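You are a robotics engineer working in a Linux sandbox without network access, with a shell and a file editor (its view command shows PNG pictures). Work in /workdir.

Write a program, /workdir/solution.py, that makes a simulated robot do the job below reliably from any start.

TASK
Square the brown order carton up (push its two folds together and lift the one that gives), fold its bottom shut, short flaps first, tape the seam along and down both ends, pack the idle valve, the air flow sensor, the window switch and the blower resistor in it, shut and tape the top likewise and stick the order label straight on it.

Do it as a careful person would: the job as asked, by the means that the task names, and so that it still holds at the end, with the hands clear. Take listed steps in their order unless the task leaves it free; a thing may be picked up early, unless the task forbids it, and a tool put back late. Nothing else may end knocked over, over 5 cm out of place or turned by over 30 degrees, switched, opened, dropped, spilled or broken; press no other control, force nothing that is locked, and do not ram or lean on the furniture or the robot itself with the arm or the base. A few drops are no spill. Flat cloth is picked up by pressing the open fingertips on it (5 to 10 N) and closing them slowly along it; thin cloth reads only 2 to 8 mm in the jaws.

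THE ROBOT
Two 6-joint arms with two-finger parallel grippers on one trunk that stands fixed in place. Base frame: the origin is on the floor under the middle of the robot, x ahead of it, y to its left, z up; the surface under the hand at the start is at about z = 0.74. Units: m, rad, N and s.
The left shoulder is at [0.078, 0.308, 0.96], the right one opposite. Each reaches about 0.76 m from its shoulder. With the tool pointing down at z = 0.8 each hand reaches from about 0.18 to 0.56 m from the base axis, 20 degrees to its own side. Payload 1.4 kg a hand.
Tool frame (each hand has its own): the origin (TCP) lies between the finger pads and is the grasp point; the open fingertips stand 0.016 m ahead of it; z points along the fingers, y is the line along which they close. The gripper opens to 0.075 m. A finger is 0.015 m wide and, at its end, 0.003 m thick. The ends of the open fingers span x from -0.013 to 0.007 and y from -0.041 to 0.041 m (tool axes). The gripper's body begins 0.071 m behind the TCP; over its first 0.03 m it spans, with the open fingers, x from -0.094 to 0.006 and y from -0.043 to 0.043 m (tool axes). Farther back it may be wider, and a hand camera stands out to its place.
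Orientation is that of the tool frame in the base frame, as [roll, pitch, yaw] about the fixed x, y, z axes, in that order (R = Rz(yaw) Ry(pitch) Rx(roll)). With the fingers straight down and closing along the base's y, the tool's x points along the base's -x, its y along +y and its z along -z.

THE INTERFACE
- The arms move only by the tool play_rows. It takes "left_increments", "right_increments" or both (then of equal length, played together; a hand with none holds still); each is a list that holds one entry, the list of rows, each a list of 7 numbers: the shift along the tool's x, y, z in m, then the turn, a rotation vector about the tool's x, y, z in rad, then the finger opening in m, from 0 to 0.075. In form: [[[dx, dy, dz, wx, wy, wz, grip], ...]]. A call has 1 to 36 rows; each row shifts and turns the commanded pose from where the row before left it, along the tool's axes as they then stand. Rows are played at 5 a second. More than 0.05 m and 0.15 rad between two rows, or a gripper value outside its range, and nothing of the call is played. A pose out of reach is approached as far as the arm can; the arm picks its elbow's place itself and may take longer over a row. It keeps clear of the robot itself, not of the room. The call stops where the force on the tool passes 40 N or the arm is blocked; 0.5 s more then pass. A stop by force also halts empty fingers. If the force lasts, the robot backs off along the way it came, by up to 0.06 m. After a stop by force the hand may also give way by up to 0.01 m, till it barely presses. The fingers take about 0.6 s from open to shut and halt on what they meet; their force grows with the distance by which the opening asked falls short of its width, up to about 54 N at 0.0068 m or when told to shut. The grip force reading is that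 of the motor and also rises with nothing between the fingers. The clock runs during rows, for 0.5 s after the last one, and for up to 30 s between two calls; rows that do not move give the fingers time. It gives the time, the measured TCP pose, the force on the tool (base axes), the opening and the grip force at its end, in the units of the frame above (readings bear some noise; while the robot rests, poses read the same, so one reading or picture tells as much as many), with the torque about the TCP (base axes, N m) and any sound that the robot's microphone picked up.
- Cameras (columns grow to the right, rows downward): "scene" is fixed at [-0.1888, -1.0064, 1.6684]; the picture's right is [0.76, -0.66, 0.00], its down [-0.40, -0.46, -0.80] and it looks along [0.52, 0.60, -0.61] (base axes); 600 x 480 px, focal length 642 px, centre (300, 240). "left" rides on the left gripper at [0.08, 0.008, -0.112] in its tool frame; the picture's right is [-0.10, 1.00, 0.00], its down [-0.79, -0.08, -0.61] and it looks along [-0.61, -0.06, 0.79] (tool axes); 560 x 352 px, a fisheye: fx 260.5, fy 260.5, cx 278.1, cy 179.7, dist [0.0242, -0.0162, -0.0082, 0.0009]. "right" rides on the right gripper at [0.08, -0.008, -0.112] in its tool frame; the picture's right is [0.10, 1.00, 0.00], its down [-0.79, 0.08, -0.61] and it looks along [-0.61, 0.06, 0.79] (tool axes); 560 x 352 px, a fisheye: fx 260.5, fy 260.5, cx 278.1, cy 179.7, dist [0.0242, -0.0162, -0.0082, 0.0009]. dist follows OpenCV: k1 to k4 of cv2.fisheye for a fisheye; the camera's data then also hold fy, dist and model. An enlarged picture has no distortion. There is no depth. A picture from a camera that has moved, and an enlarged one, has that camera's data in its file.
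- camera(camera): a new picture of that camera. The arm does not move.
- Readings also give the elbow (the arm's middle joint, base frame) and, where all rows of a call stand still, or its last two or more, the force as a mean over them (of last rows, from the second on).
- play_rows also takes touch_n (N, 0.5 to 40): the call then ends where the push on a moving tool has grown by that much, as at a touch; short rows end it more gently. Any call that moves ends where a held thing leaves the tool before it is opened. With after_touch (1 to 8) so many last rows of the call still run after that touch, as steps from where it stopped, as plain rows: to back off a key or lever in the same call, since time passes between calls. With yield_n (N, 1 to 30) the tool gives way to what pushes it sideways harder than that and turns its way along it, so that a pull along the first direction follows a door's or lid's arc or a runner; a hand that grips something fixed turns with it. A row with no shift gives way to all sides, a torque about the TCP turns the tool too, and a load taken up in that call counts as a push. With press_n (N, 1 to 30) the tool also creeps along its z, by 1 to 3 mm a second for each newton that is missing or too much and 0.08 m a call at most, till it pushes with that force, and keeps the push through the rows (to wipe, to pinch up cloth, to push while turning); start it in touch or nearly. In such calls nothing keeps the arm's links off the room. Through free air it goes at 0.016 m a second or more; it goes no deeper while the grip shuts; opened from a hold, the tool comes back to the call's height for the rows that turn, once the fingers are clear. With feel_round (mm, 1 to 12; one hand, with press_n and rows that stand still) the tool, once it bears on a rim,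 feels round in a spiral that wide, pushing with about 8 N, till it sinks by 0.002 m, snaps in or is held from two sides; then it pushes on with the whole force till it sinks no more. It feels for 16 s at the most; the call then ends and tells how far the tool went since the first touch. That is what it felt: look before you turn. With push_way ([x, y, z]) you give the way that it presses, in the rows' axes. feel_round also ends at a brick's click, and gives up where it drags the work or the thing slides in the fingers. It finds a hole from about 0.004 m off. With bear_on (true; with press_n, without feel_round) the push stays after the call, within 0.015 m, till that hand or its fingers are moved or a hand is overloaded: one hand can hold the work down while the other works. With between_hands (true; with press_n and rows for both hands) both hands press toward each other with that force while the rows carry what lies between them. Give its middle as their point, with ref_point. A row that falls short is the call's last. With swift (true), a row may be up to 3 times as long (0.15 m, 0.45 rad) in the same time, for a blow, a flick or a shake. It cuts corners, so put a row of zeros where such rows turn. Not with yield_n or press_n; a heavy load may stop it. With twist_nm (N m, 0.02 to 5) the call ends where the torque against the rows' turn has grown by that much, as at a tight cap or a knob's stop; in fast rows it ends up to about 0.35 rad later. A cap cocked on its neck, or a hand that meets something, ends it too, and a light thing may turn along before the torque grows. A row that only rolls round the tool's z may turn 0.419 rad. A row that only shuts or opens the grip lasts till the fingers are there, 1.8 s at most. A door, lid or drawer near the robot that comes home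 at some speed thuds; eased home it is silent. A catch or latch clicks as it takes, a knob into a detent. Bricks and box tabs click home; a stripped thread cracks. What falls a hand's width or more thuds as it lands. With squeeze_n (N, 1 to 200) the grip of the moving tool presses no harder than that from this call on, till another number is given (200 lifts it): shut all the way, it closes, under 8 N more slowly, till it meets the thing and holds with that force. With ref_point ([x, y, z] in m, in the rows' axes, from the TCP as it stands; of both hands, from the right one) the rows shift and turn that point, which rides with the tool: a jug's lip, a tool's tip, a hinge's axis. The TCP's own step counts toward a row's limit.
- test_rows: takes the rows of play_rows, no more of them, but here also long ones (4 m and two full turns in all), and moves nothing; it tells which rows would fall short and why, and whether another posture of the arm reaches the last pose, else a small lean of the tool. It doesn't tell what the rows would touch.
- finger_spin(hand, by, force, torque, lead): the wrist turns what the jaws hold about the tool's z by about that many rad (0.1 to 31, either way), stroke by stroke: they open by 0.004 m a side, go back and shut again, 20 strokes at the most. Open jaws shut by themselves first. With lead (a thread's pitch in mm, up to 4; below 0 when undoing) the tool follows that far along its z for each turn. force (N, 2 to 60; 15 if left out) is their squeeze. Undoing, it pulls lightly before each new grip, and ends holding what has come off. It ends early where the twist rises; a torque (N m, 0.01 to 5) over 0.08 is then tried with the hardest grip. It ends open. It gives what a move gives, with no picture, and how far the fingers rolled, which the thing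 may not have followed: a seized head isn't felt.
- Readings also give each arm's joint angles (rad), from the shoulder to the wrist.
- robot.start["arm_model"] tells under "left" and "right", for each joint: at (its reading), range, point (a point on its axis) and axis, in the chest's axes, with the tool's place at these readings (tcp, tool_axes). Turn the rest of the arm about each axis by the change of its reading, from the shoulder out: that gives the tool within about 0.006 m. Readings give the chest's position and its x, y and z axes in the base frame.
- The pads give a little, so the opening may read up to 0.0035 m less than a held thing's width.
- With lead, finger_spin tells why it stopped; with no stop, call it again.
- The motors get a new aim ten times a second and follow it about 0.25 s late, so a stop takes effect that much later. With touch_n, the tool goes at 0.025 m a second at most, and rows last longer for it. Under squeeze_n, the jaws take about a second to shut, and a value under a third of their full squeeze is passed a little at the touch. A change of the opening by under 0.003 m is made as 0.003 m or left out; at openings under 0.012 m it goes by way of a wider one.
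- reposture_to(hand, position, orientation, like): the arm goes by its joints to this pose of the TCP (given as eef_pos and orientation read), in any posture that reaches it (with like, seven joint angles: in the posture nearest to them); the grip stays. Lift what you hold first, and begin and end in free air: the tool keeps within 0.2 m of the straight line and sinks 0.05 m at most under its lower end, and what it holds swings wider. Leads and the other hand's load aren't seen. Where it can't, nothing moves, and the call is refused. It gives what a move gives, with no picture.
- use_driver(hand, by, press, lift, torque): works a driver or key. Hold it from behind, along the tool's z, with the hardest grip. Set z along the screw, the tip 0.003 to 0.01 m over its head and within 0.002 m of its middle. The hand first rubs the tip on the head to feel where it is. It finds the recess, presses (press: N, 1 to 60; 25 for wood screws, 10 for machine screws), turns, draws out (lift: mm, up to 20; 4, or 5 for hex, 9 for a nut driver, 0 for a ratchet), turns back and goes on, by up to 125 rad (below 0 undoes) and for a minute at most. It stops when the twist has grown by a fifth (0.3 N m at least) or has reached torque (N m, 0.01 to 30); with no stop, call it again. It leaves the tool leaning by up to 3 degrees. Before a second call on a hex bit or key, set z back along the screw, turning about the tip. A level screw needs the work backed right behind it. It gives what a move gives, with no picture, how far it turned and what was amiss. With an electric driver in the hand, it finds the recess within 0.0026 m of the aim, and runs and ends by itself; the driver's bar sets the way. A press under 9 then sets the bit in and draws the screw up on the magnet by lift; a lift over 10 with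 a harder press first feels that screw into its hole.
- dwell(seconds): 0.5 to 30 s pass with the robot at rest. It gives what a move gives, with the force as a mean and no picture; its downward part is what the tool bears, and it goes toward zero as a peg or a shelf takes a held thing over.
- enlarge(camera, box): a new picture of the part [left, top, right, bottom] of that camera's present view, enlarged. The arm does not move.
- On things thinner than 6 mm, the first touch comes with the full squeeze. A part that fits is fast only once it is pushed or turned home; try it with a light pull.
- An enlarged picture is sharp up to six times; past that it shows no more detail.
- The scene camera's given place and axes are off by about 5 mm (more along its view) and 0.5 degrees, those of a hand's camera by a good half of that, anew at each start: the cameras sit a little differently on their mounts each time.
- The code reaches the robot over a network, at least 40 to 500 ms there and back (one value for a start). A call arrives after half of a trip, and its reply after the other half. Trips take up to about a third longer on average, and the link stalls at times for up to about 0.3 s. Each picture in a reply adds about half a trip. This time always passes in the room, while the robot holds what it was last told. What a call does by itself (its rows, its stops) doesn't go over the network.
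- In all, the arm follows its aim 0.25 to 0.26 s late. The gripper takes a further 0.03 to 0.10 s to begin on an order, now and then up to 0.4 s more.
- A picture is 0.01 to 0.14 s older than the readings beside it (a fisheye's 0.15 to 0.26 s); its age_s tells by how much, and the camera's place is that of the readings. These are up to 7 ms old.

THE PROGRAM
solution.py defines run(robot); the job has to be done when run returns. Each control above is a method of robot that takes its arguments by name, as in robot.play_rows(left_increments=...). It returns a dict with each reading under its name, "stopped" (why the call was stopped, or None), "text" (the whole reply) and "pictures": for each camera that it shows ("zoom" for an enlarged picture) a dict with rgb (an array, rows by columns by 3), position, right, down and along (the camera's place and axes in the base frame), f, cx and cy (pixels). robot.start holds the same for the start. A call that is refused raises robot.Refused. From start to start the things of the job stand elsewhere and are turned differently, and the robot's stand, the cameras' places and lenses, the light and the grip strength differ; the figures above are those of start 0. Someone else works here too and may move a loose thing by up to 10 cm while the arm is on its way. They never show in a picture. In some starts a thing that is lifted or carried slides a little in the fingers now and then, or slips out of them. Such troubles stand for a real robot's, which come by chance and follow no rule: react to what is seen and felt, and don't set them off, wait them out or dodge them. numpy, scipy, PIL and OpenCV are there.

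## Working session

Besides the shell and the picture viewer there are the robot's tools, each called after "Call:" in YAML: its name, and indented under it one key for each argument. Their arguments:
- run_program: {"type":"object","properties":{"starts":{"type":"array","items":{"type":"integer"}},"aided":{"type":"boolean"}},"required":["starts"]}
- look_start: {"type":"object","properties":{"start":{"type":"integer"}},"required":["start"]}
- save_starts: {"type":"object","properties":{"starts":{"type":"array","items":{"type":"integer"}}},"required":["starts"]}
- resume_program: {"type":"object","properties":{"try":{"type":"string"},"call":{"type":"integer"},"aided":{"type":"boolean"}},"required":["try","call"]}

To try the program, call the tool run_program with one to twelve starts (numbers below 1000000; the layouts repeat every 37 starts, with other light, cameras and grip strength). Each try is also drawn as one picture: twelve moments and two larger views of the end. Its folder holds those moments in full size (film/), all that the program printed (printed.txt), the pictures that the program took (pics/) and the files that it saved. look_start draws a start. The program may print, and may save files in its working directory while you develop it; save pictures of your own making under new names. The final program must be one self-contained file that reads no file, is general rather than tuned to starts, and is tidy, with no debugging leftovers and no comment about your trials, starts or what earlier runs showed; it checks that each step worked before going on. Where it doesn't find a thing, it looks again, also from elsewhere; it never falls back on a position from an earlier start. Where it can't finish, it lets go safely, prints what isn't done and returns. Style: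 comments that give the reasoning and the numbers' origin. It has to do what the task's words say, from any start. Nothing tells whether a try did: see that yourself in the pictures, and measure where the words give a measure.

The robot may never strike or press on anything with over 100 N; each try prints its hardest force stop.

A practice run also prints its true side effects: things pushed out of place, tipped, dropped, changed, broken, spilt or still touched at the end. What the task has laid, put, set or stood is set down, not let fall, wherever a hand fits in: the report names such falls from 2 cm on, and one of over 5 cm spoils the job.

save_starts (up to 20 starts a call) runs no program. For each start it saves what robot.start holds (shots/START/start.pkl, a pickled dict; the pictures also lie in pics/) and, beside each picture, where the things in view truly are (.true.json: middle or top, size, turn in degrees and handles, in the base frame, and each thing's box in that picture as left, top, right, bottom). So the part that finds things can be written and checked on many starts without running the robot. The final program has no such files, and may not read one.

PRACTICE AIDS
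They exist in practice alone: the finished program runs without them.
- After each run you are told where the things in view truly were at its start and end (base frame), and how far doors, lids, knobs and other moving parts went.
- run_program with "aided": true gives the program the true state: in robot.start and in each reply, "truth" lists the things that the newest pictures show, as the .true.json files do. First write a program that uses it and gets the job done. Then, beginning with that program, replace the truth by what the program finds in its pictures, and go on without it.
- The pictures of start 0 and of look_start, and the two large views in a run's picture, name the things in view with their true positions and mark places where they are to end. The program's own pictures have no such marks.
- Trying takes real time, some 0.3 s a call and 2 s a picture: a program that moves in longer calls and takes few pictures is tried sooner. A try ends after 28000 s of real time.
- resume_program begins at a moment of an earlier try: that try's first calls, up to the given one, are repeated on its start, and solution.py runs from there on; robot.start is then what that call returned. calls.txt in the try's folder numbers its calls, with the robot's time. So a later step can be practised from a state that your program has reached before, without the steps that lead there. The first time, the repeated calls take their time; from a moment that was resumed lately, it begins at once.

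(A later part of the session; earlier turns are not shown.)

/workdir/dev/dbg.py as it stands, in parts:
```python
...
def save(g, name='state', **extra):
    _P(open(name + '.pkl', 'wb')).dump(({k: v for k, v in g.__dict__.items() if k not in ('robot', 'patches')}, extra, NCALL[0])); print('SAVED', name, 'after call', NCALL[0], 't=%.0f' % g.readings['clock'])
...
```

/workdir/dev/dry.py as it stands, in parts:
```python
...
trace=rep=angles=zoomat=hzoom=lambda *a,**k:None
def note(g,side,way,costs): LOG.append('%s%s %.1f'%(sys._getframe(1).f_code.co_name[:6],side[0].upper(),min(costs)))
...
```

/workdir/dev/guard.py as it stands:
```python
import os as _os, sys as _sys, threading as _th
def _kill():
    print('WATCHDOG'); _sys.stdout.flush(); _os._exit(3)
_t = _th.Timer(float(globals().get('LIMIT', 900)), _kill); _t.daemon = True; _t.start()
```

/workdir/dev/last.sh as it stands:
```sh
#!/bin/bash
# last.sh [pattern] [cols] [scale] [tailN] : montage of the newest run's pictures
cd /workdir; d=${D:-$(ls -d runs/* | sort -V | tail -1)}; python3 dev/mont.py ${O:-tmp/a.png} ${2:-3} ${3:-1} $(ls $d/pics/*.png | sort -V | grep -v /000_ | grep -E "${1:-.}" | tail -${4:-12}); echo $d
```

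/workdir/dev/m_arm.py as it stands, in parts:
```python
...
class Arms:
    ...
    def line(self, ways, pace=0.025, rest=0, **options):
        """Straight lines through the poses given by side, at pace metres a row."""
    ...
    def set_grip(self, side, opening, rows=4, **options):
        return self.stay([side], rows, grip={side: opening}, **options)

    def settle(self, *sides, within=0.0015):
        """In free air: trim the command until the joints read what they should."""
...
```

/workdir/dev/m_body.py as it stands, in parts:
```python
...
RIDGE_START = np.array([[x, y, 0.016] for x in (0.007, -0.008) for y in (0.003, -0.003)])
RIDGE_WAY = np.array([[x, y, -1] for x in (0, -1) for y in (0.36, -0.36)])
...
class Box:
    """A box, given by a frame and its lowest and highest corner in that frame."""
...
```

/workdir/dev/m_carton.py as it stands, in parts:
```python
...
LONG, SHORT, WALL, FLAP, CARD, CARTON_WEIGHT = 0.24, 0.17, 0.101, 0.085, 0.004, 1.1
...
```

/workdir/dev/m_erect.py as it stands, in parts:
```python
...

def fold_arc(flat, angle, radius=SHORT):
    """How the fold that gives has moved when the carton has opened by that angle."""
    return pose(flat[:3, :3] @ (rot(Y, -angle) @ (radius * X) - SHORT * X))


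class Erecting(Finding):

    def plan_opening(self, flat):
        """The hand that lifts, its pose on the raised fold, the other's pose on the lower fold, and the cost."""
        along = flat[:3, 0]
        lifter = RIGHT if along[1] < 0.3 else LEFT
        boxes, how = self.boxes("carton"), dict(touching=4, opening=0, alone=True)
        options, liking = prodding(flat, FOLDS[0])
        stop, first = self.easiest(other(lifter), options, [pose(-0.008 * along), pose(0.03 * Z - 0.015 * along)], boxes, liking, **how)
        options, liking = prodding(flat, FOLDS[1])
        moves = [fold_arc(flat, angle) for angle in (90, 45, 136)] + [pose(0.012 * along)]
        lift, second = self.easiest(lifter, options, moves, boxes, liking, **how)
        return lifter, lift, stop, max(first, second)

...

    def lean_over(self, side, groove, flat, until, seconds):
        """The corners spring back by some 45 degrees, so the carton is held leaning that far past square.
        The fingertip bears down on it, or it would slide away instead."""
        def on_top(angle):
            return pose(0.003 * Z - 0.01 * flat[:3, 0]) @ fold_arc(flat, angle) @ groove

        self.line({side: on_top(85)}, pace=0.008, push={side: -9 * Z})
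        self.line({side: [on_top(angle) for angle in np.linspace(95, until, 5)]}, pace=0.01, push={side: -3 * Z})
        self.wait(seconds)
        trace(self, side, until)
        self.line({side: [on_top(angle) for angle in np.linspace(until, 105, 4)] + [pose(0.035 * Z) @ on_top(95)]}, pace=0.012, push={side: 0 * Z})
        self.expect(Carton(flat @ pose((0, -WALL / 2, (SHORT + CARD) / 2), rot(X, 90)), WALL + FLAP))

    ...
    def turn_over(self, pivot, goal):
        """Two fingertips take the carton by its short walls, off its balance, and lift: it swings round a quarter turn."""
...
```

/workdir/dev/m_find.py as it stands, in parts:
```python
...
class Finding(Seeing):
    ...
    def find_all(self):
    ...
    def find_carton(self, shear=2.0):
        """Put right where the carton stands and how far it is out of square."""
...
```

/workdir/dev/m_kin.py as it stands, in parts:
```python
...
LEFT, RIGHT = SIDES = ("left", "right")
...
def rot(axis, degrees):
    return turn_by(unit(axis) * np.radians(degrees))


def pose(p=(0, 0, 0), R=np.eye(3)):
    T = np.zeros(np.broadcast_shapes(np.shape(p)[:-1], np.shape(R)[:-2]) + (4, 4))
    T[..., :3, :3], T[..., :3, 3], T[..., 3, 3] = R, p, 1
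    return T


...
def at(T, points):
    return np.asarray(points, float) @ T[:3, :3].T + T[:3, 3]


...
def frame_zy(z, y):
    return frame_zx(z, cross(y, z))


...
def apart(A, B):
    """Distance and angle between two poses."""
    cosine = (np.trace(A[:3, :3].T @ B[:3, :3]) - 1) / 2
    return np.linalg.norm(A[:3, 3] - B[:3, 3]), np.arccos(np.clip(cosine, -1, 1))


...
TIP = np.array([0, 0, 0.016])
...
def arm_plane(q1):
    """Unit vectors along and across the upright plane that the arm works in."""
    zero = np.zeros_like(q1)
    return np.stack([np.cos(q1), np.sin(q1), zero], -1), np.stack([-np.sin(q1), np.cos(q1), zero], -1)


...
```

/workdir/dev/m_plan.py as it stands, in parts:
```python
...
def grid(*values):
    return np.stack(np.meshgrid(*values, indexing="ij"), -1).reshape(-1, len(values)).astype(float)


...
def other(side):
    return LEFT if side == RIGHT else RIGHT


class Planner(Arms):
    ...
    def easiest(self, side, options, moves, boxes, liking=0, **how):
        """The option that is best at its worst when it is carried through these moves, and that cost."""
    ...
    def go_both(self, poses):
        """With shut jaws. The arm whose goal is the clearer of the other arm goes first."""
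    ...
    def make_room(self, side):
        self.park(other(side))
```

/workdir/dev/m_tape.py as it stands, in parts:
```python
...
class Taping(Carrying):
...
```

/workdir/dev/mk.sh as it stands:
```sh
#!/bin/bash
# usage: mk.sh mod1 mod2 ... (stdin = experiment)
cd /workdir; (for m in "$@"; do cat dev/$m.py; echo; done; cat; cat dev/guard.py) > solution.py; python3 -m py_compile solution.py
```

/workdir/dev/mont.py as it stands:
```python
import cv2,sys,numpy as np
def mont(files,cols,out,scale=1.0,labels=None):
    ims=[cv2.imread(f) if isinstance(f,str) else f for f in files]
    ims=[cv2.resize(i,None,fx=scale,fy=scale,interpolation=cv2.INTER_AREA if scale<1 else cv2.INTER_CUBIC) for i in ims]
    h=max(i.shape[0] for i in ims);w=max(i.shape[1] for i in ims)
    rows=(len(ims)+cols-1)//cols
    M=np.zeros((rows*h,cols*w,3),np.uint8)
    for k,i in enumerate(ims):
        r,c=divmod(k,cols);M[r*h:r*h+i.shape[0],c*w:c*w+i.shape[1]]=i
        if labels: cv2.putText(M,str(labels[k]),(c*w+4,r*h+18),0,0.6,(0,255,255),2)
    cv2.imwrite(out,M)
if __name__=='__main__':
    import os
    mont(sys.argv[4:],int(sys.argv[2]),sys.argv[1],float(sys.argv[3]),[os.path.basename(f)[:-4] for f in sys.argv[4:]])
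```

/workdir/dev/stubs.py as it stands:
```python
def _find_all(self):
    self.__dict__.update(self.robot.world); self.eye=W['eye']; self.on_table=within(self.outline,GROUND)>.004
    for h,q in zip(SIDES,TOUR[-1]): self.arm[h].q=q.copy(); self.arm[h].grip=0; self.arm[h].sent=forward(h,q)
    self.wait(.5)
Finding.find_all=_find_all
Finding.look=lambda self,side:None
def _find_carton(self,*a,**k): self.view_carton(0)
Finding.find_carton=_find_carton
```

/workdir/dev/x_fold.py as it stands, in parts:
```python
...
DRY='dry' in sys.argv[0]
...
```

Call:
resume_program:
  try: "052_start12"
  call: 22
  aided: true

```text
start 12: the program crashed; ended at 119 s after 44 calls; force stops 0; side effects: wj carton back is still touched; picture: runs/058_start12/film.png
truly, at the start (base frame, m): idle valve middle [0.483, 0.214, 0.759], turned 80.0 degrees; brown order carton inside top [0.418, 0.004, 0.829], turned -80.0 degrees; air flow sensor middle [0.234, 0.353, 0.754], turned 81.0 degrees; window switch middle [0.346, 0.389, 0.756], turned 45.0 degrees; blower resistor middle [0.275, 0.27, 0.756], turned 174.0 degrees; order label middle [0.566, 0.279, 0.816], turned -80.0 degrees; brown order carton front bottom flap middle [0.37, -0.005, 0.743], turned to 0.0 degrees (shut 90.0, open 0.0); brown order carton left bottom flap middle [0.367, 0.03, 0.749], turned to 0.0 degrees (shut 90.0, open 0.0); brown order carton back bottom flap middle [0.4, -0.172, 0.752], turned to 0.0 degrees (shut 90.0, open 0.0); brown order carton left wall middle [0.456, 0.046, 0.749], turned to 2.0 degrees (shut 90.0, open 0.0); brown order carton right bottom flap middle [0.41, -0.206, 0.746], turned to -0.0 degrees (shut 90.0, open 0.0); brown order carton back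 wall middle [0.492, -0.155, 0.752], turned to 178.0 degrees (shut 90.0, open 0.0); brown order carton right wall middle [0.498, -0.19, 0.746], turned to 2.0 degrees (shut 90.0, open 0.0); brown order carton left top flap middle [0.544, 0.062, 0.749], turned to 0.0 degrees (shut 90.0, open 0.0); brown order carton front top flap middle [0.554, 0.028, 0.743], turned to 0.0 degrees (shut 90.0, open 0.0); label feeder middle [0.592, 0.284, 0.778], turned -80.0 degrees
truly, at the end (base frame, m): brown order carton middle [0.462, 0.012, 0.743], turned -79.0 degrees; idle valve middle [0.483, 0.214, 0.759], turned 80.0 degrees; brown order carton inside top [0.418, 0.004, 0.829], turned -79.0 degrees; air flow sensor middle [0.234, 0.353, 0.754], turned 81.0 degrees; window switch middle [0.346, 0.389, 0.756], turned 45.0 degrees; blower resistor middle [0.275, 0.27, 0.756], turned 174.0 degrees; order label middle [0.566, 0.279, 0.816], turned -80.0 degrees; brown order carton back wall middle [0.493, -0.155, 0.752], turned to 178.0 degrees (shut 90.0, open 0.0); brown order carton right wall middle [0.5, -0.19, 0.746], turned to 2.0 degrees (shut 90.0, open 0.0); brown order carton left wall middle [0.456, 0.047, 0.749], turned to 2.0 degrees (shut 90.0, open 0.0); red tape gun middle [0.554, -0.42, 0.77], turned 20.0 degrees; brown order carton front bottom flap middle [0.37, -0.005, 0.743], turned to 0.0 degrees (shut 90.0, open 0.0); brown order carton front top flap middle [0.555, 0.029, 0.743], turned to 0.0 degrees (shut 90.0, open 0.0); brown order carton back bottom flap middle [0.401, -0.172, 0.752], turned to 0.0 degrees (shut 90.0, open 0.0); brown order carton back top flap middle [0.586, -0.138, 0.752], turned to 0.0 degrees (shut 90.0, open 0.0); brown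 order carton left bottom flap middle [0.367, 0.03, 0.749], turned to 0.0 degrees (shut 90.0, open 0.0)
truly, parts that move: brown order carton front bottom flap turns from 90 (shut) to 0 (open) degrees: 0 at the start, 0 to 0 on the way, 0 at the end; brown order carton left bottom flap turns from 90 (shut) to 0 (open) degrees: 0 at the start, 0 to 0 on the way, 0 at the end; brown order carton back bottom flap turns from 90 (shut) to 0 (open) degrees: 0 at the start, 0 to 0 on the way, 0 at the end; brown order carton left wall turns from 90 (shut) to 0 (open) degrees: 2 at the start, 2 to 2 on the way, 2 at the end; brown order carton right bottom flap turns from 90 (shut) to 0 (open) degrees: -0 at the start, -0 to -0 on the way, -0 at the end; brown order carton back wall turns from 90 (shut) to 0 (open) degrees: 178 at the start, 178 to 178 on the way, 178 at the end; brown order carton right wall turns from 90 (shut) to 0 (open) degrees: 2 at the start, 2 to 2 on the way, 2 at the end; brown order carton left top flap turns from 90 (shut) to 0 (open) degrees: 0 at the start, 0 to 0 on the way, 0 at the end
[79.8 -7.3  5.7]
   t=53.1  [0.418, 0.004, 0.829] -80.0
tilt 30
table [311.4  -0.9   1.5]
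2.3: 297.9,2.2 > 290.5,2.9 | 2.4: 291.5,2.4 > 290.4,2.7 | 2.5: 291.6,2.5 > 290.2,2.7 | 2.5: 291.8,2.5 > 290.3,3.0 | 2.8: 291.6,2.5 > 290.3,3.0 | 2.9: 291.5,2.8 > 290.3,3.1 | 2.7: 291.5,3.3 > 290.3,3.5 | 4.8: 291.9,4.0 > 290.3,4.0 | 4.8: 291.8,4.6 > 290.8,4.8 | 5.9: 292.0,5.4 > 290.8,5.9 | 7.4: 292.7,8.4 > 291.1,8.4 | 8.9: 292.4,8.7 > 290.9,8.8 | 
tilt 47
Traceback (most recent call last):
  File "solution.py", line 1564, in run
    g.line({RIGHT:P(.31,.015,RR)}); g.line({RIGHT:P(.31,-.002,RR)},pace=.003); print('table',tp(RIGHT))
    ~~~~~~^^^^^^^^^^^^^^^^^^^^^^^^
  File "solution.py", line 309, in line
    raise Failed("the %s arm cannot reach" % side)
<run_path>.Failed: the right arm cannot reach
```

```bash
cd /workdir && dev/last.sh zoom 2 .7 2
```

```text
runs/058_start12Traceback (most recent call last):
  File "/workdir/dev/mont.py", line 14, in <module>
    mont(sys.argv[4:],int(sys.argv[2]),sys.argv[1],float(sys.argv[3]),[os.path.basename(f)[:-4] for f in sys.argv[4:]])
    ~~~~^^^^^^^^^^^^^^^^^^^^^^^^^^^^^^^^^^^^^^^^^^^^^^^^^^^^^^^^^^^^^^^^^^^^^^^^^^^^^^^^^^^^^^^^^^^^^^^^^^^^^^^^^^^^^^^
  File "/workdir/dev/mont.py", line 5, in mont
    h=max(i.shape[0] for i in ims);w=max(i.shape[1] for i in ims)
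ValueError: max() iterable argument is empty
```

View /workdir/tmp/a.png

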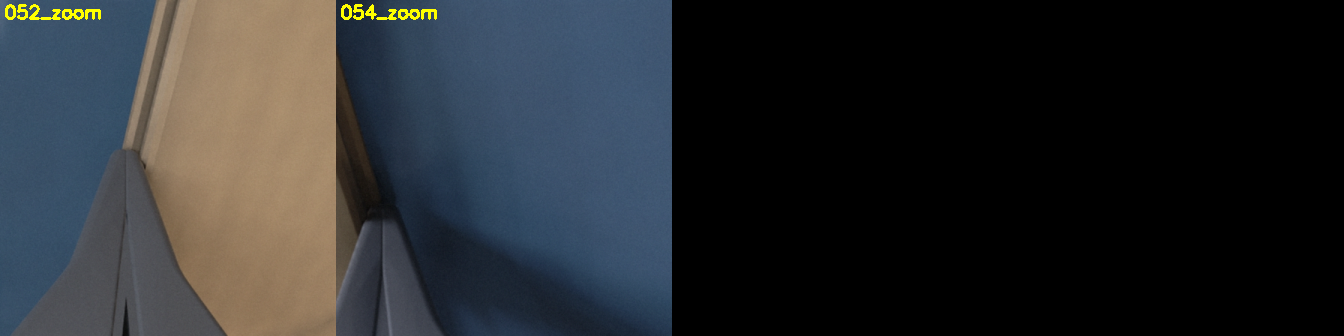

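```bash
cd /workdir && python3 - <<'E'
s=open('dev/m_erect.py').read()
a=s.index("FOLDS = "); b=s.index("def fold_arc")
s=s[:a]+'''# The hinges of the lower and of the raised fold, in the flat carton's frame. It gapes by 2 degrees, which gives a push
# only 3.5 mm of leverage, and each millimetre that a fingertip bears beside a hinge takes half a millimetre of that away.
FOLDS = np.array([[-LONG / 2, 0, 0.003], [LONG / 2 + SHORT, 0, 0.0105]])


def prodding(flat, fold, higher=0.0):
    """Tool poses with one finger on the table and a corner of the other on a fold, and how unlike the best one each is."""
    inward = -np.sign(fold[0])
    tilt, aside, twist, turned = grid(range(20, 51, 5), range(-55, 56, 5), range(-40, 41, 10), (1, -1)).T
    pointing = inward * np.tan(np.radians(tilt))[:, None] * X + np.tan(np.radians(aside))[:, None] * Y - Z
    R = frame_zy(pointing, turned[:, None] * arm_plane(np.radians(twist))[0])
    corners = RIDGE_START @ np.swapaxes(R, 1, 2)
    corners = np.take_along_axis(corners, np.argsort(-inward * corners[..., :1], 1), 1)
    behind = np.concatenate([corners[:, 1:] - corners[:, :1], RIDGE_WAY @ np.swapaxes(R, 1, 2)], 1)
    sharp = np.degrees(np.arctan2(-inward * behind[..., 0], np.abs(behind[..., 2]))).min(1)
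    parting = inward * turned[:, None] * R[:, :, 1]
    opening = (fold[2] + higher + np.minimum(behind[:, :3, 2].min(1), 0)) / np.maximum(parting[:, 2], 0.01)
    liking = (np.maximum(12 - sharp, 0) / 12) ** 2 + (aside / 100) ** 2 + (twist / 80) ** 2 + (np.minimum(opening, 0) / 0.002) ** 2
    good = (liking < 1.5) & (parting[:, 2] > 0.25)
    tips = corners[:, 0] + parting * opening[:, None] / 2
    return (flat @ pose(fold + higher * Z - tips, R))[good], liking[good]


'''+s[b:]
a=s.index("    def plan_opening"); b=s.index("    def lean_over")
s=s[:a]+'''    def plan_opening(self, flat, higher=0.0):
        """The hand that lifts, its pose on the raised fold, the other's pose on the lower fold, and the cost."""
        along = flat[:3, 0]
        lifter, boxes = RIGHT if along[1] < 0.3 else LEFT, self.boxes("carton")
        options, liking = prodding(flat, FOLDS[0])
        stop, first = self.easiest(other(lifter), options, [pose(-0.008 * along), pose(0.03 * Z - 0.01 * along)], boxes, liking,
                                   touching=4, opening=0, alone=True)
        options, liking = prodding(flat, FOLDS[1], higher)
        lift, second = self.easiest(lifter, options, [fold_arc(flat, angle) for angle in (90, 45, 136)] + [pose(0.01 * along)], boxes, liking,
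                                    touching=4, opening=0.015, alone=True)
        return lifter, lift, stop, max(first, second)

    def open_carton(self, higher=0.0):
        """One fingertip stands behind the lower fold. The other pushes the raised fold towards it and lifts it.
        Tells whether the fold gave."""
        along = self.flat[:3, 0]
        flat = pose(-0.005 * along) @ self.flat            # where it will lie once it is pushed up to the first fingertip
        lifter, lift, stop, cost = self.plan_opening(flat, higher)
        stopper = other(lifter)
        note(self, lifter, [lift], [cost]); note(self, stopper, [stop], [cost])

        def push(angle, force):
            """Gives how much farther apart the fingertips stay than the folds would be."""
            inward = flat[:3, :3] @ rot(Y, -0.45 * angle) @ -X
            self.line({lifter: fold_arc(flat, angle) @ lift, stopper: stop}, pace=0.004 if angle < 20 else 0.01, rest=3 * (angle < 10),
                      push={lifter: force * inward, stopper: 0.65 * force * along - 0.2 * force * Z})
            trace(self, stopper, angle, 1); trace(self, lifter, angle)
            lifting, stopping = (self.arm[side].tip - at(self.arm[side].aim, TIP) for side in (lifter, stopper))
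            return (lifting - stopping) @ along

        self.go_both({lifter: pose(0.014 * along + 0.03 * Z) @ lift, stopper: pose(0.03 * Z) @ stop})
        self.set_grip(lifter, 2 * (at(lift, RIDGE_START)[:, 2].min() - self.table) / abs(lift[2, 1]), 1)
        self.settle(*SIDES)
        self.line({stopper: stop, lifter: pose(0.014 * along) @ lift}, pace=0.006, push=dict.fromkeys(SIDES, -Z))
        self.line({lifter: lift}, pace=0.004)
        print('gap', self.arm[lifter].grip, self.arm[lifter].gap); trace(self, lifter, 'in', 1)
        # The fold gives from about 10 N on. The arms bend by some 6 mm; more, and a fingertip has slipped off.
        gave = push(0, 7) > -0.016
        if gave:
            for angle, force in ((0, 11), (6, 13), (7, 20), (16, 15)):
                push(angle, force)
            # If the carton has risen flat instead, its folds are now 0.024 farther apart.
            gave = -0.02 < push(40, 7) < 0.003
        if not gave:
            self.line({lifter: pose(0.004 * Z) @ lift, stopper: stop}, pace=0.008, push={lifter: -3 * along, stopper: -Z})
            self.line({lifter: [pose(0.012 * along + z * Z) @ lift for z in (0.004, 0.04)], stopper: [stop, pose(0.04 * Z) @ stop]},
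                      pace=0.008, push=dict.fromkeys(SIDES, 0 * Z))
            return False
        for angle in (60, 80):
            push(angle, 6)
        self.lean_over(lifter, lift, flat, 136, 25)
        return True

'''+s[b:]
s=s.replace("""        self.line({side: on_top(85)}, pace=0.008, push={side: -9 * Z})
""","""        self.line({side: on_top(85)}, pace=0.004, push={side: -9 * Z})
        self.line({other(side): pose(0.03 * Z - 0.01 * flat[:3, 0]) @ self.arm[other(side)].aim}, pace=0.01, push={other(side): 0 * Z})
        self.solids["carton"] = [Box(flat, (-0.12, -0.14, 0), (0.15, 0.14, 0.18))]
        self.make_room(side)
        trace(self, side, 85)
""")
open('dev/m_erect.py','w').write(s)
E
cat > tmp/run.py <<'E'
def run(robot):
    global TRACE
    TRACE=2
    g=Taping(robot)
    try:
        g.find_all(); save(g,'found')
        if not g.open_carton(): return
        g.find_carton(6); save(g,'open')
        c=g.carton; goal=pose((*(c.middle+.01*c.frame[:3,2])[:2],g.table+c.height),c.frame[:3,:3]@rot(X,-90))
        g.turn_over((0,0,-.019),goal); g.find_carton(4); save(g,'up')
    except Failed as e:
        if DRY: raise
        print('FAILED',e)
E
dev/mk.sh $(cat dev/mods) < tmp/run.py && OVER=1.5 python3 dev/dry.py all | grep -v ':  => ok' | sed 's/(sim.*//; s/, open_cL [0-9.]*//' | paste -sd' '
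```

```text
0: open_cR 4.2 => ok  2: open_cR 24.1 => ok  4: open_cR 1.7 => ok  9: open_cR 4.5 => ok  10: open_cR 154.9 => FAILED the right arm cannot reach in open_carton>go_both>go  15: open_cR 2.6 => ok  16: open_cR 10.3 => ok  17: open_cR 2.6 => ok  20: open_cR 26.6 => ok  21: open_cR 2.1 => ok  22: open_cR 6.1 => ok  23: open_cR 525.8 => FAILED the right arm cannot reach in open_carton>go_both>go  24: open_cR 4.4 => ok  25: open_cR 109.0 => FAILED the left arm cannot reach in open_carton>go_both>go  26: open_cR 6.0 => ok  29: open_cR 6.7 => ok  35: open_cR 1.9 => ok  36: open_cR 9.9, LOW(go_both r -0.00), LOW(set_grip r -0.00), LOW(open_carton r -0.00) => ok 
```

Call:
run_program:
  starts: [1,30]
  aided: true

```text
start 1: the program ran to its end; ended at 159 s after 78 calls; force stops 0; side effects: none; picture: runs/059_start1/film.png
truly, at the start (base frame, m): brown order carton middle [0.459, -0.215, 0.743], turned -92.0 degrees; idle valve middle [0.513, 0.012, 0.759], turned -91.0 degrees; brown order carton inside top [0.414, -0.214, 0.829], turned -92.0 degrees; air flow sensor middle [0.324, -0.033, 0.754], turned 9.0 degrees; window switch middle [0.33, 0.112, 0.756], turned 68.0 degrees; blower resistor middle [0.428, 0.127, 0.756], turned 120.0 degrees; order label middle [0.618, 0.024, 0.816], turned -92.0 degrees; brown order carton left bottom flap middle [0.37, -0.177, 0.749], turned to 0.0 degrees (shut 90.0, open 0.0); brown order carton front bottom flap middle [0.365, -0.212, 0.743], turned to 0.0 degrees (shut 90.0, open 0.0); brown order carton left wall middle [0.46, -0.18, 0.749], turned to 2.0 degrees (shut 90.0, open 0.0); brown order carton back bottom flap middle [0.359, -0.382, 0.752], turned to 0.0 degrees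 (shut 90.0, open 0.0); brown order carton back wall middle [0.452, -0.385, 0.752], turned to 178.0 degrees (shut 90.0, open 0.0); brown order carton right bottom flap middle [0.361, -0.417, 0.746], turned to -0.0 degrees (shut 90.0, open 0.0); brown order carton left top flap middle [0.55, -0.184, 0.749], turned to 0.0 degrees (shut 90.0, open 0.0); brown order carton front top flap middle [0.553, -0.219, 0.743], turned to 0.0 degrees (shut 90.0, open 0.0); brown order carton right wall middle [0.451, -0.421, 0.746], turned to 2.0 degrees (shut 90.0, open 0.0)
truly, at the end (base frame, m): brown order carton middle [0.463, -0.165, 0.743], turned -93.0 degrees; idle valve middle [0.513, 0.012, 0.759], turned -91.0 degrees; air flow sensor middle [0.321, -0.02, 0.754], turned 28.0 degrees; window switch middle [0.33, 0.112, 0.756], turned 68.0 degrees; blower resistor middle [0.428, 0.127, 0.756], turned 120.0 degrees; order label middle [0.618, 0.024, 0.816], turned -92.0 degrees; brown order carton back wall middle [0.459, -0.227, 0.904], turned to 111.5 degrees (shut 90.0, open 0.0); brown order carton back top flap middle [0.553, -0.233, 0.905], turned to -0.8 degrees (shut 90.0, open 0.0); brown order carton back bottom flap middle [0.366, -0.222, 0.904], turned to 0.2 degrees (shut 90.0, open 0.0); brown order carton right wall middle [0.454, -0.318, 0.823], turned to 68.5 degrees (shut 90.0, open 0.0); brown order carton right top flap middle [0.544, -0.323, 0.823], turned to -0.0 degrees (shut 90.0, open 0.0); brown order carton right bottom flap middle [0.364, -0.313, 0.823], turned to 0.0 degrees (shut 90.0, open 0.0); brown order carton left wall middle [0.468, -0.075, 0.824], turned to 68.5 degrees (shut 90.0, open 0.0); brown order carton left top flap middle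 [0.558, -0.081, 0.824], turned to 1.2 degrees (shut 90.0, open 0.0); brown order carton left bottom flap middle [0.379, -0.07, 0.824], turned to 0.3 degrees (shut 90.0, open 0.0); brown order carton front top flap middle [0.557, -0.171, 0.743], turned to 0.4 degrees (shut 90.0, open 0.0)
truly, parts that move: brown order carton left bottom flap turns from 90 (shut) to 0 (open) degrees: 0 at the start, 0 to 0.3 on the way, 0.3 at the end; brown order carton front bottom flap turns from 90 (shut) to 0 (open) degrees: 0 at the start, 0 to 1.3 on the way, 0.9 at the end; brown order carton left wall turns from 90 (shut) to 0 (open) degrees: 2 at the start, 2 to 135 on the way, 68.5 at the end; brown order carton back bottom flap turns from 90 (shut) to 0 (open) degrees: 0 at the start, 0 to 0.2 on the way, 0.2 at the end; brown order carton back wall turns from 90 (shut) to 0 (open) degrees: 178 at the start, 45 to 178 on the way, 111.5 at the end; brown order carton right bottom flap turns from 90 (shut) to 0 (open) degrees: -0 at the start, -0 to -0 on the way, 0 at the end; brown order carton left top flap turns from 90 (shut) to 0 (open) degrees: 0 at the start, 0 to 1.2 on the way, 1.2 at the end; brown order carton front top flap turns from 90 (shut) to 0 (open) degrees: 0 at the start, 0 to 0.4 on the way, 0.4 at the end
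SAVED found after call 22 t=39
open_carton right[0.99] [(15, 44, -34)]
open_carton left[0.99] [(32, -13, -45)]
gap 0.019930271172567956 0.02
   r in err [-3. -6.  3.] [ 2. -6. -0.]   l 0 err [-7.  2.  1.] [-3.  8.  9.]   r 0 err [-3.  8.  3.] [ 4. -9. -1.]   t=66.0  [0.415, -0.205, 0.829] -92.0
   l 0 err [-7.  1.  1.] [-3. 11.  9.]   r 0 err [-4. 10.  3.] [  2. -13.  -1.]   t=67.5  [0.415, -0.205, 0.829] -92.0
   l 6 err [-7.  0.  1.] [-3. 12. 10.]   r 6 err [-5. 11. -1.] [  0. -13.  -3.]   t=69.8  [0.414, -0.205, 0.829] -92.0
   l 7 err [-8. -1.  2.] [-5. 18. 12.]   r 7 err [-7. 15.  0.] [  1. -20.  -1.]   t=71.2  [0.414, -0.205, 0.829] -93.0
   l 16 err [-7. -0.  2.] [-2. 13.  9.]   r 16 err [-9. 13. -1.] [  1. -16.   0.]   t=73.3  [0.413, -0.204, 0.829] -93.0
   l 40 err [-7.  2.  1.] [-5. 10.  8.]   r 40 err [-7. 12.  1.] [ 3. -9.  1.]   t=75.6  [0.413, -0.205, 0.829] -93.0
   l 60 err [-7.  2.  1.] [-2.  9.  8.]   r 60 err [-6. 17. -0.] [ 4. -6.  1.]   t=77.5  [0.413, -0.206, 0.83] -93.0
   l 80 err [-7.  2.  1.] [-4.  8.  7.]   r 80 err [-12.  20.  -4.] [ 3. -5.  3.]   t=79.4  [0.41, -0.206, 0.83] -95.0
   r 85 err [-13.  -5. -10.] [-0. -3.  9.]   t=87.2  [0.41, -0.205, 0.829] -95.0
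   r 136 err [-6. -9. -5.] [-2. -3.  6.]   t=117.2 btf=-3 [0.411, -0.205, 0.829] -95.0
  box [ 0.455 -0.204  0.829] yaw -95.4 z [ 1.   -0.09 -0.  ]
  seen [56] t=121 match 0.987 [ 0.458 -0.198  0.823] yaw -93.0 shear 4.4 moved [2. 7.] | true lw=94 [ 3.  6. -6.] 2.4
SAVED open after call 56 t=121
turn_over left[0.] [(13, -47, -81)]
   l up err [ -4. -13.  13.] [-9.  3. -1.]   t=141.1  None None
   r up err [-3. 21. 14.] [-1. -1. -2.]   t=141.1  None None
  box [ 0.461 -0.198  0.823] yaw -93.4 z [ 1.   -0.06  0.  ]
  seen [72] t=150 match 0.488 [ 0.476 -0.168  0.871] yaw -126.0 shear 14.7 moved [28. 29.] | true lw=68 [15. 30. 48.] -32.6
  box [ 0.461 -0.198  0.823] yaw -93.4 z [ 1.   -0.06  0.  ]
  seen [75] t=155 match 0.544 [ 0.444 -0.216  0.871] yaw -111.1 shear 24.2 moved [ -5. -19.] | true lw=68 [-18. -18.  48.] -17.8
  box [ 0.461 -0.201  0.823] yaw -92.6 z [ 1.   -0.05  0.01]
  seen [78] t=159 match 0.519 [ 0.436 -0.205  0.871] yaw -85.8 shear -5.3 moved [-12.  -8.] | true lw=68 [-25.  -4.  49.] 6.7
FAILED the carton does not stand as it should

start 30: the program ran to its end; ended at 154 s after 72 calls; force stops 0; side effects: none; picture: runs/059_start30/film.png
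truly, at the start (base frame, m): brown order carton middle [0.443, -0.031, 0.751], turned -74.0 degrees; idle valve middle [0.505, 0.176, 0.767], turned 6.0 degrees; brown order carton inside top [0.4, -0.044, 0.838], turned -74.0 degrees; air flow sensor middle [0.359, 0.157, 0.762], turned 101.0 degrees; window switch middle [0.435, 0.275, 0.765], turned 8.0 degrees; blower resistor middle [0.329, 0.39, 0.764], turned 59.0 degrees; order label middle [0.571, 0.306, 0.824], turned -73.0 degrees; brown order carton left bottom flap middle [0.347, -0.023, 0.758], turned to 0.0 degrees (shut 90.0, open 0.0); brown order carton front bottom flap middle [0.353, -0.058, 0.751], turned to 0.0 degrees (shut 90.0, open 0.0); brown order carton left wall middle [0.433, 0.002, 0.758], turned to 2.0 degrees (shut 90.0, open 0.0); brown order carton back bottom flap middle [0.401, -0.221, 0.761], turned to 0.0 degrees (shut 90.0, open 0.0); brown order carton left top flap middle [0.52, 0.028, 0.758], turned to 0.0 degrees (shut 90.0, open 0.0); brown order carton back wall middle [0.491, -0.194, 0.761], turned to 178.0 degrees (shut 90.0, open 0.0); label feeder middle [0.596, 0.314, 0.787], turned -73.0 degrees; brown order carton front top flap middle [0.533, -0.005, 0.751], turned to 0.0 degrees (shut 90.0, open 0.0); brown order carton back top flap middle [0.581, -0.168, 0.761], turned to 0.0 degrees (shut 90.0, open 0.0)
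truly, at the end (base frame, m): brown order carton middle [0.349, -0.042, 0.886], turned -78.0 degrees; idle valve middle [0.505, 0.177, 0.767], turned 7.0 degrees; brown order carton inside top [0.434, -0.024, 0.93], turned -78.0 degrees; air flow sensor middle [0.359, 0.157, 0.762], turned 101.0 degrees; window switch middle [0.435, 0.275, 0.765], turned 8.0 degrees; blower resistor middle [0.329, 0.39, 0.764], turned 59.0 degrees; order label middle [0.571, 0.306, 0.824], turned -73.0 degrees; brown order carton right wall middle [0.458, -0.139, 0.886], turned to 92.9 degrees (shut 90.0, open 0.0); brown order carton right bottom flap middle [0.458, -0.139, 0.976], turned to 0.0 degrees (shut 90.0, open 0.0); brown order carton left bottom flap middle [0.407, 0.1, 0.976], turned to 0.0 degrees (shut 90.0, open 0.0); brown order carton right top flap middle [0.458, -0.139, 0.796], turned to 0.0 degrees (shut 90.0, open 0.0); brown order carton back bottom flap middle [0.516, 0.003, 0.98], turned to 0.1 degrees (shut 90.0, open 0.0); brown order carton front bottom flap middle [0.349, -0.042, 0.98], turned to 0.0 degrees (shut 90.0, open 0.0); brown order carton back wall middle [0.517, 0.003, 0.886], turned to 87.1 degrees (shut 90.0, open 0.0); brown order carton left wall middle [0.407, 0.1, 0.886], turned to 92.9 degrees (shut 90.0, open 0.0); brown order carton front top flap middle [0.349, -0.042, 0.792], turned to 0.0 degrees (shut 90.0, open 0.0)
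truly, parts that move: brown order carton left bottom flap turns from 90 (shut) to 0 (open) degrees: 0 at the start, 0 to 0 on the way, 0 at the end; brown order carton front bottom flap turns from 90 (shut) to 0 (open) degrees: 0 at the start, 0 to 0 on the way, 0 at the end; brown order carton left wall turns from 90 (shut) to 0 (open) degrees: 2 at the start, 2 to 135 on the way, 92.9 at the end; brown order carton back bottom flap turns from 90 (shut) to 0 (open) degrees: 0 at the start, 0 to 0.1 on the way, 0.1 at the end; brown order carton left top flap turns from 90 (shut) to 0 (open) degrees: 0 at the start, 0 to 2.4 on the way, 1.3 at the end; brown order carton back wall turns from 90 (shut) to 0 (open) degrees: 178 at the start, 45 to 178 on the way, 87.1 at the end; brown order carton front top flap turns from 90 (shut) to 0 (open) degrees: 0 at the start, 0 to 0 on the way, 0 at the end; brown order carton back top flap turns from 90 (shut) to 0 (open) degrees: 0 at the start, -0.3 to 0.1 on the way, -0.3 at the end
SAVED found after call 22 t=42
open_carton right[0.29] [(19, 44, -25)]
open_carton left[0.29] [(21, -22, -47)]
gap 0.016781376068239297 0.017
   r in err [ 1. -7.  1.] [ 4. -4. -0.]   l 0 err [-9.  1.  2.] [-5.  8. 11.]   r 0 err [-2.  7.  2.] [ 6. -8. -1.]   t=67.1  [0.397, -0.035, 0.838] -73.0
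   l 0 err [-9.  0.  2.] [-7. 12. 12.]   r 0 err [-4.  9.  2.] [ 6. -9. -2.]   t=68.7  [0.397, -0.035, 0.838] -73.0
   l 6 err [-9. -0.  3.] [-6. 12. 12.]   r 6 err [-6. 10. -3.] [  8. -13.  -2.]   t=71.0  [0.397, -0.035, 0.838] -74.0
   l 7 err [-9. -1.  3.] [-6. 17. 12.]   r 7 err [-9. 12. -2.] [  7. -18.  -1.]   t=72.6  [0.396, -0.035, 0.838] -74.0
   l 16 err [-9. -0.  3.] [-6. 14. 12.]   r 16 err [-10.   9.  -4.] [  7. -15.  -1.]   t=74.8  [0.395, -0.035, 0.838] -74.0
   l 40 err [-9.  1.  2.] [-4. 10. 12.]   r 40 err [-5. 10. -1.] [ 5. -7.  1.]   t=77.1  [0.395, -0.036, 0.838] -74.0
   l 60 err [-9.  1.  2.] [-6.  8. 11.]   r 60 err [-8. 15.  0.] [ 7. -4.  2.]   t=79.1  [0.393, -0.038, 0.838] -74.0
   l 80 err [-9.  1.  2.] [-5.  8. 11.]   r 80 err [-13.  16.  -3.] [ 7. -3.  2.]   t=81.1  [0.391, -0.039, 0.839] -75.0
   r 85 err [ -6.  -8. -10.] [ 3. -3.  8.]   t=88.1  [0.392, -0.037, 0.838] -75.0
   r 136 err [ 2. -7. -4.] [ 0. -3.  6.]   t=118.3  [0.393, -0.034, 0.838] -76.0
  box [ 0.435 -0.017  0.838] yaw -76.1 z [0.97 0.24 0.  ]
  seen [56] t=122 match 0.979 [ 0.444 -0.017  0.827] yaw -77.7 shear 1.7 moved [-0. 11.] | true lw=94 [ 10.   0. -11.] -1.6
SAVED open after call 56 t=122
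turn_over left[0.] [(-13, -52, -63)]
   l up err [-0. -3.  2.] [-2.  4. -3.]   t=142.6  [0.438, -0.024, 0.967] -78.0
   r up err [ 0. -2. -2.] [-3. -6. -3.]   t=142.6  [0.443, -0.023, 0.963] -78.0
  box [ 0.433 -0.02   0.886] yaw -77.2 z [-0. -0. -1.]
  seen [72] t=153 match 0.979 [ 0.438 -0.02   0.875] yaw -78.0 shear 2.9 moved [ 4. -1.] | true lw=93 [  5.  -0. -10.] -0.8
SAVED up after call 72 t=153
```

```bash
cd /workdir && ls dev tmp | head -150 && wc -l dev/m_*.py dev/dbg.py dev/x_fold.py && cat dev/mods && cat tmp/run.py
```

```text
dev:
base.py
dbg.py
dry.py
guard.py
kin.py
last.sh
lay.py
m_arm.py
m_body.py
m_carry.py
m_carton.py
m_erect.py
m_eyes.py
m_find.py
m_fold.py
m_kin.py
m_plan.py
m_tape.py
m_things.py
m_view.py
mk.sh
mods
mont.py
off.py
old_twist.py
p.sh
stubs.py
worlds.pkl
x_fold.py
x_gun.py

tmp:
a.png
b.png
c1.py
c2.py
c3.py
c4.py
c5.py
c6.py
c7.py
log.pkl
o0
o1
run.py
run_tape.py
s.py
s2.py
t.py
v1.py
v2.py
v3.py
v4.py
views.pkl
worlds.py
worlds2.py
worlds3.py
  165 dev/m_arm.py
   59 dev/m_body.py
   37 dev/m_carry.py
   44 dev/m_carton.py
  145 dev/m_erect.py
  112 dev/m_eyes.py
  180 dev/m_find.py
   98 dev/m_fold.py
  171 dev/m_kin.py
  160 dev/m_plan.py
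   84 dev/m_tape.py
   37 dev/m_things.py
  131 dev/m_view.py
   93 dev/dbg.py
   25 dev/x_fold.py
 1541 total
m_kin m_arm m_body m_plan m_view m_eyes m_carton m_things m_find m_erect m_fold m_carry m_tape dbg x_fold
def run(robot):
    global TRACE
    TRACE=2
    g=Taping(robot)
    try:
        g.find_all(); save(g,'found')
        if not g.open_carton(): return
        g.find_carton(6); save(g,'open')
        c=g.carton; goal=pose((*(c.middle+.01*c.frame[:3,2])[:2],g.table+c.height),c.frame[:3,:3]@rot(X,-90))
        g.turn_over((0,0,-.019),goal); g.find_carton(4); save(g,'up')
    except Failed as e:
        if DRY: raise
        print('FAILED',e)
```

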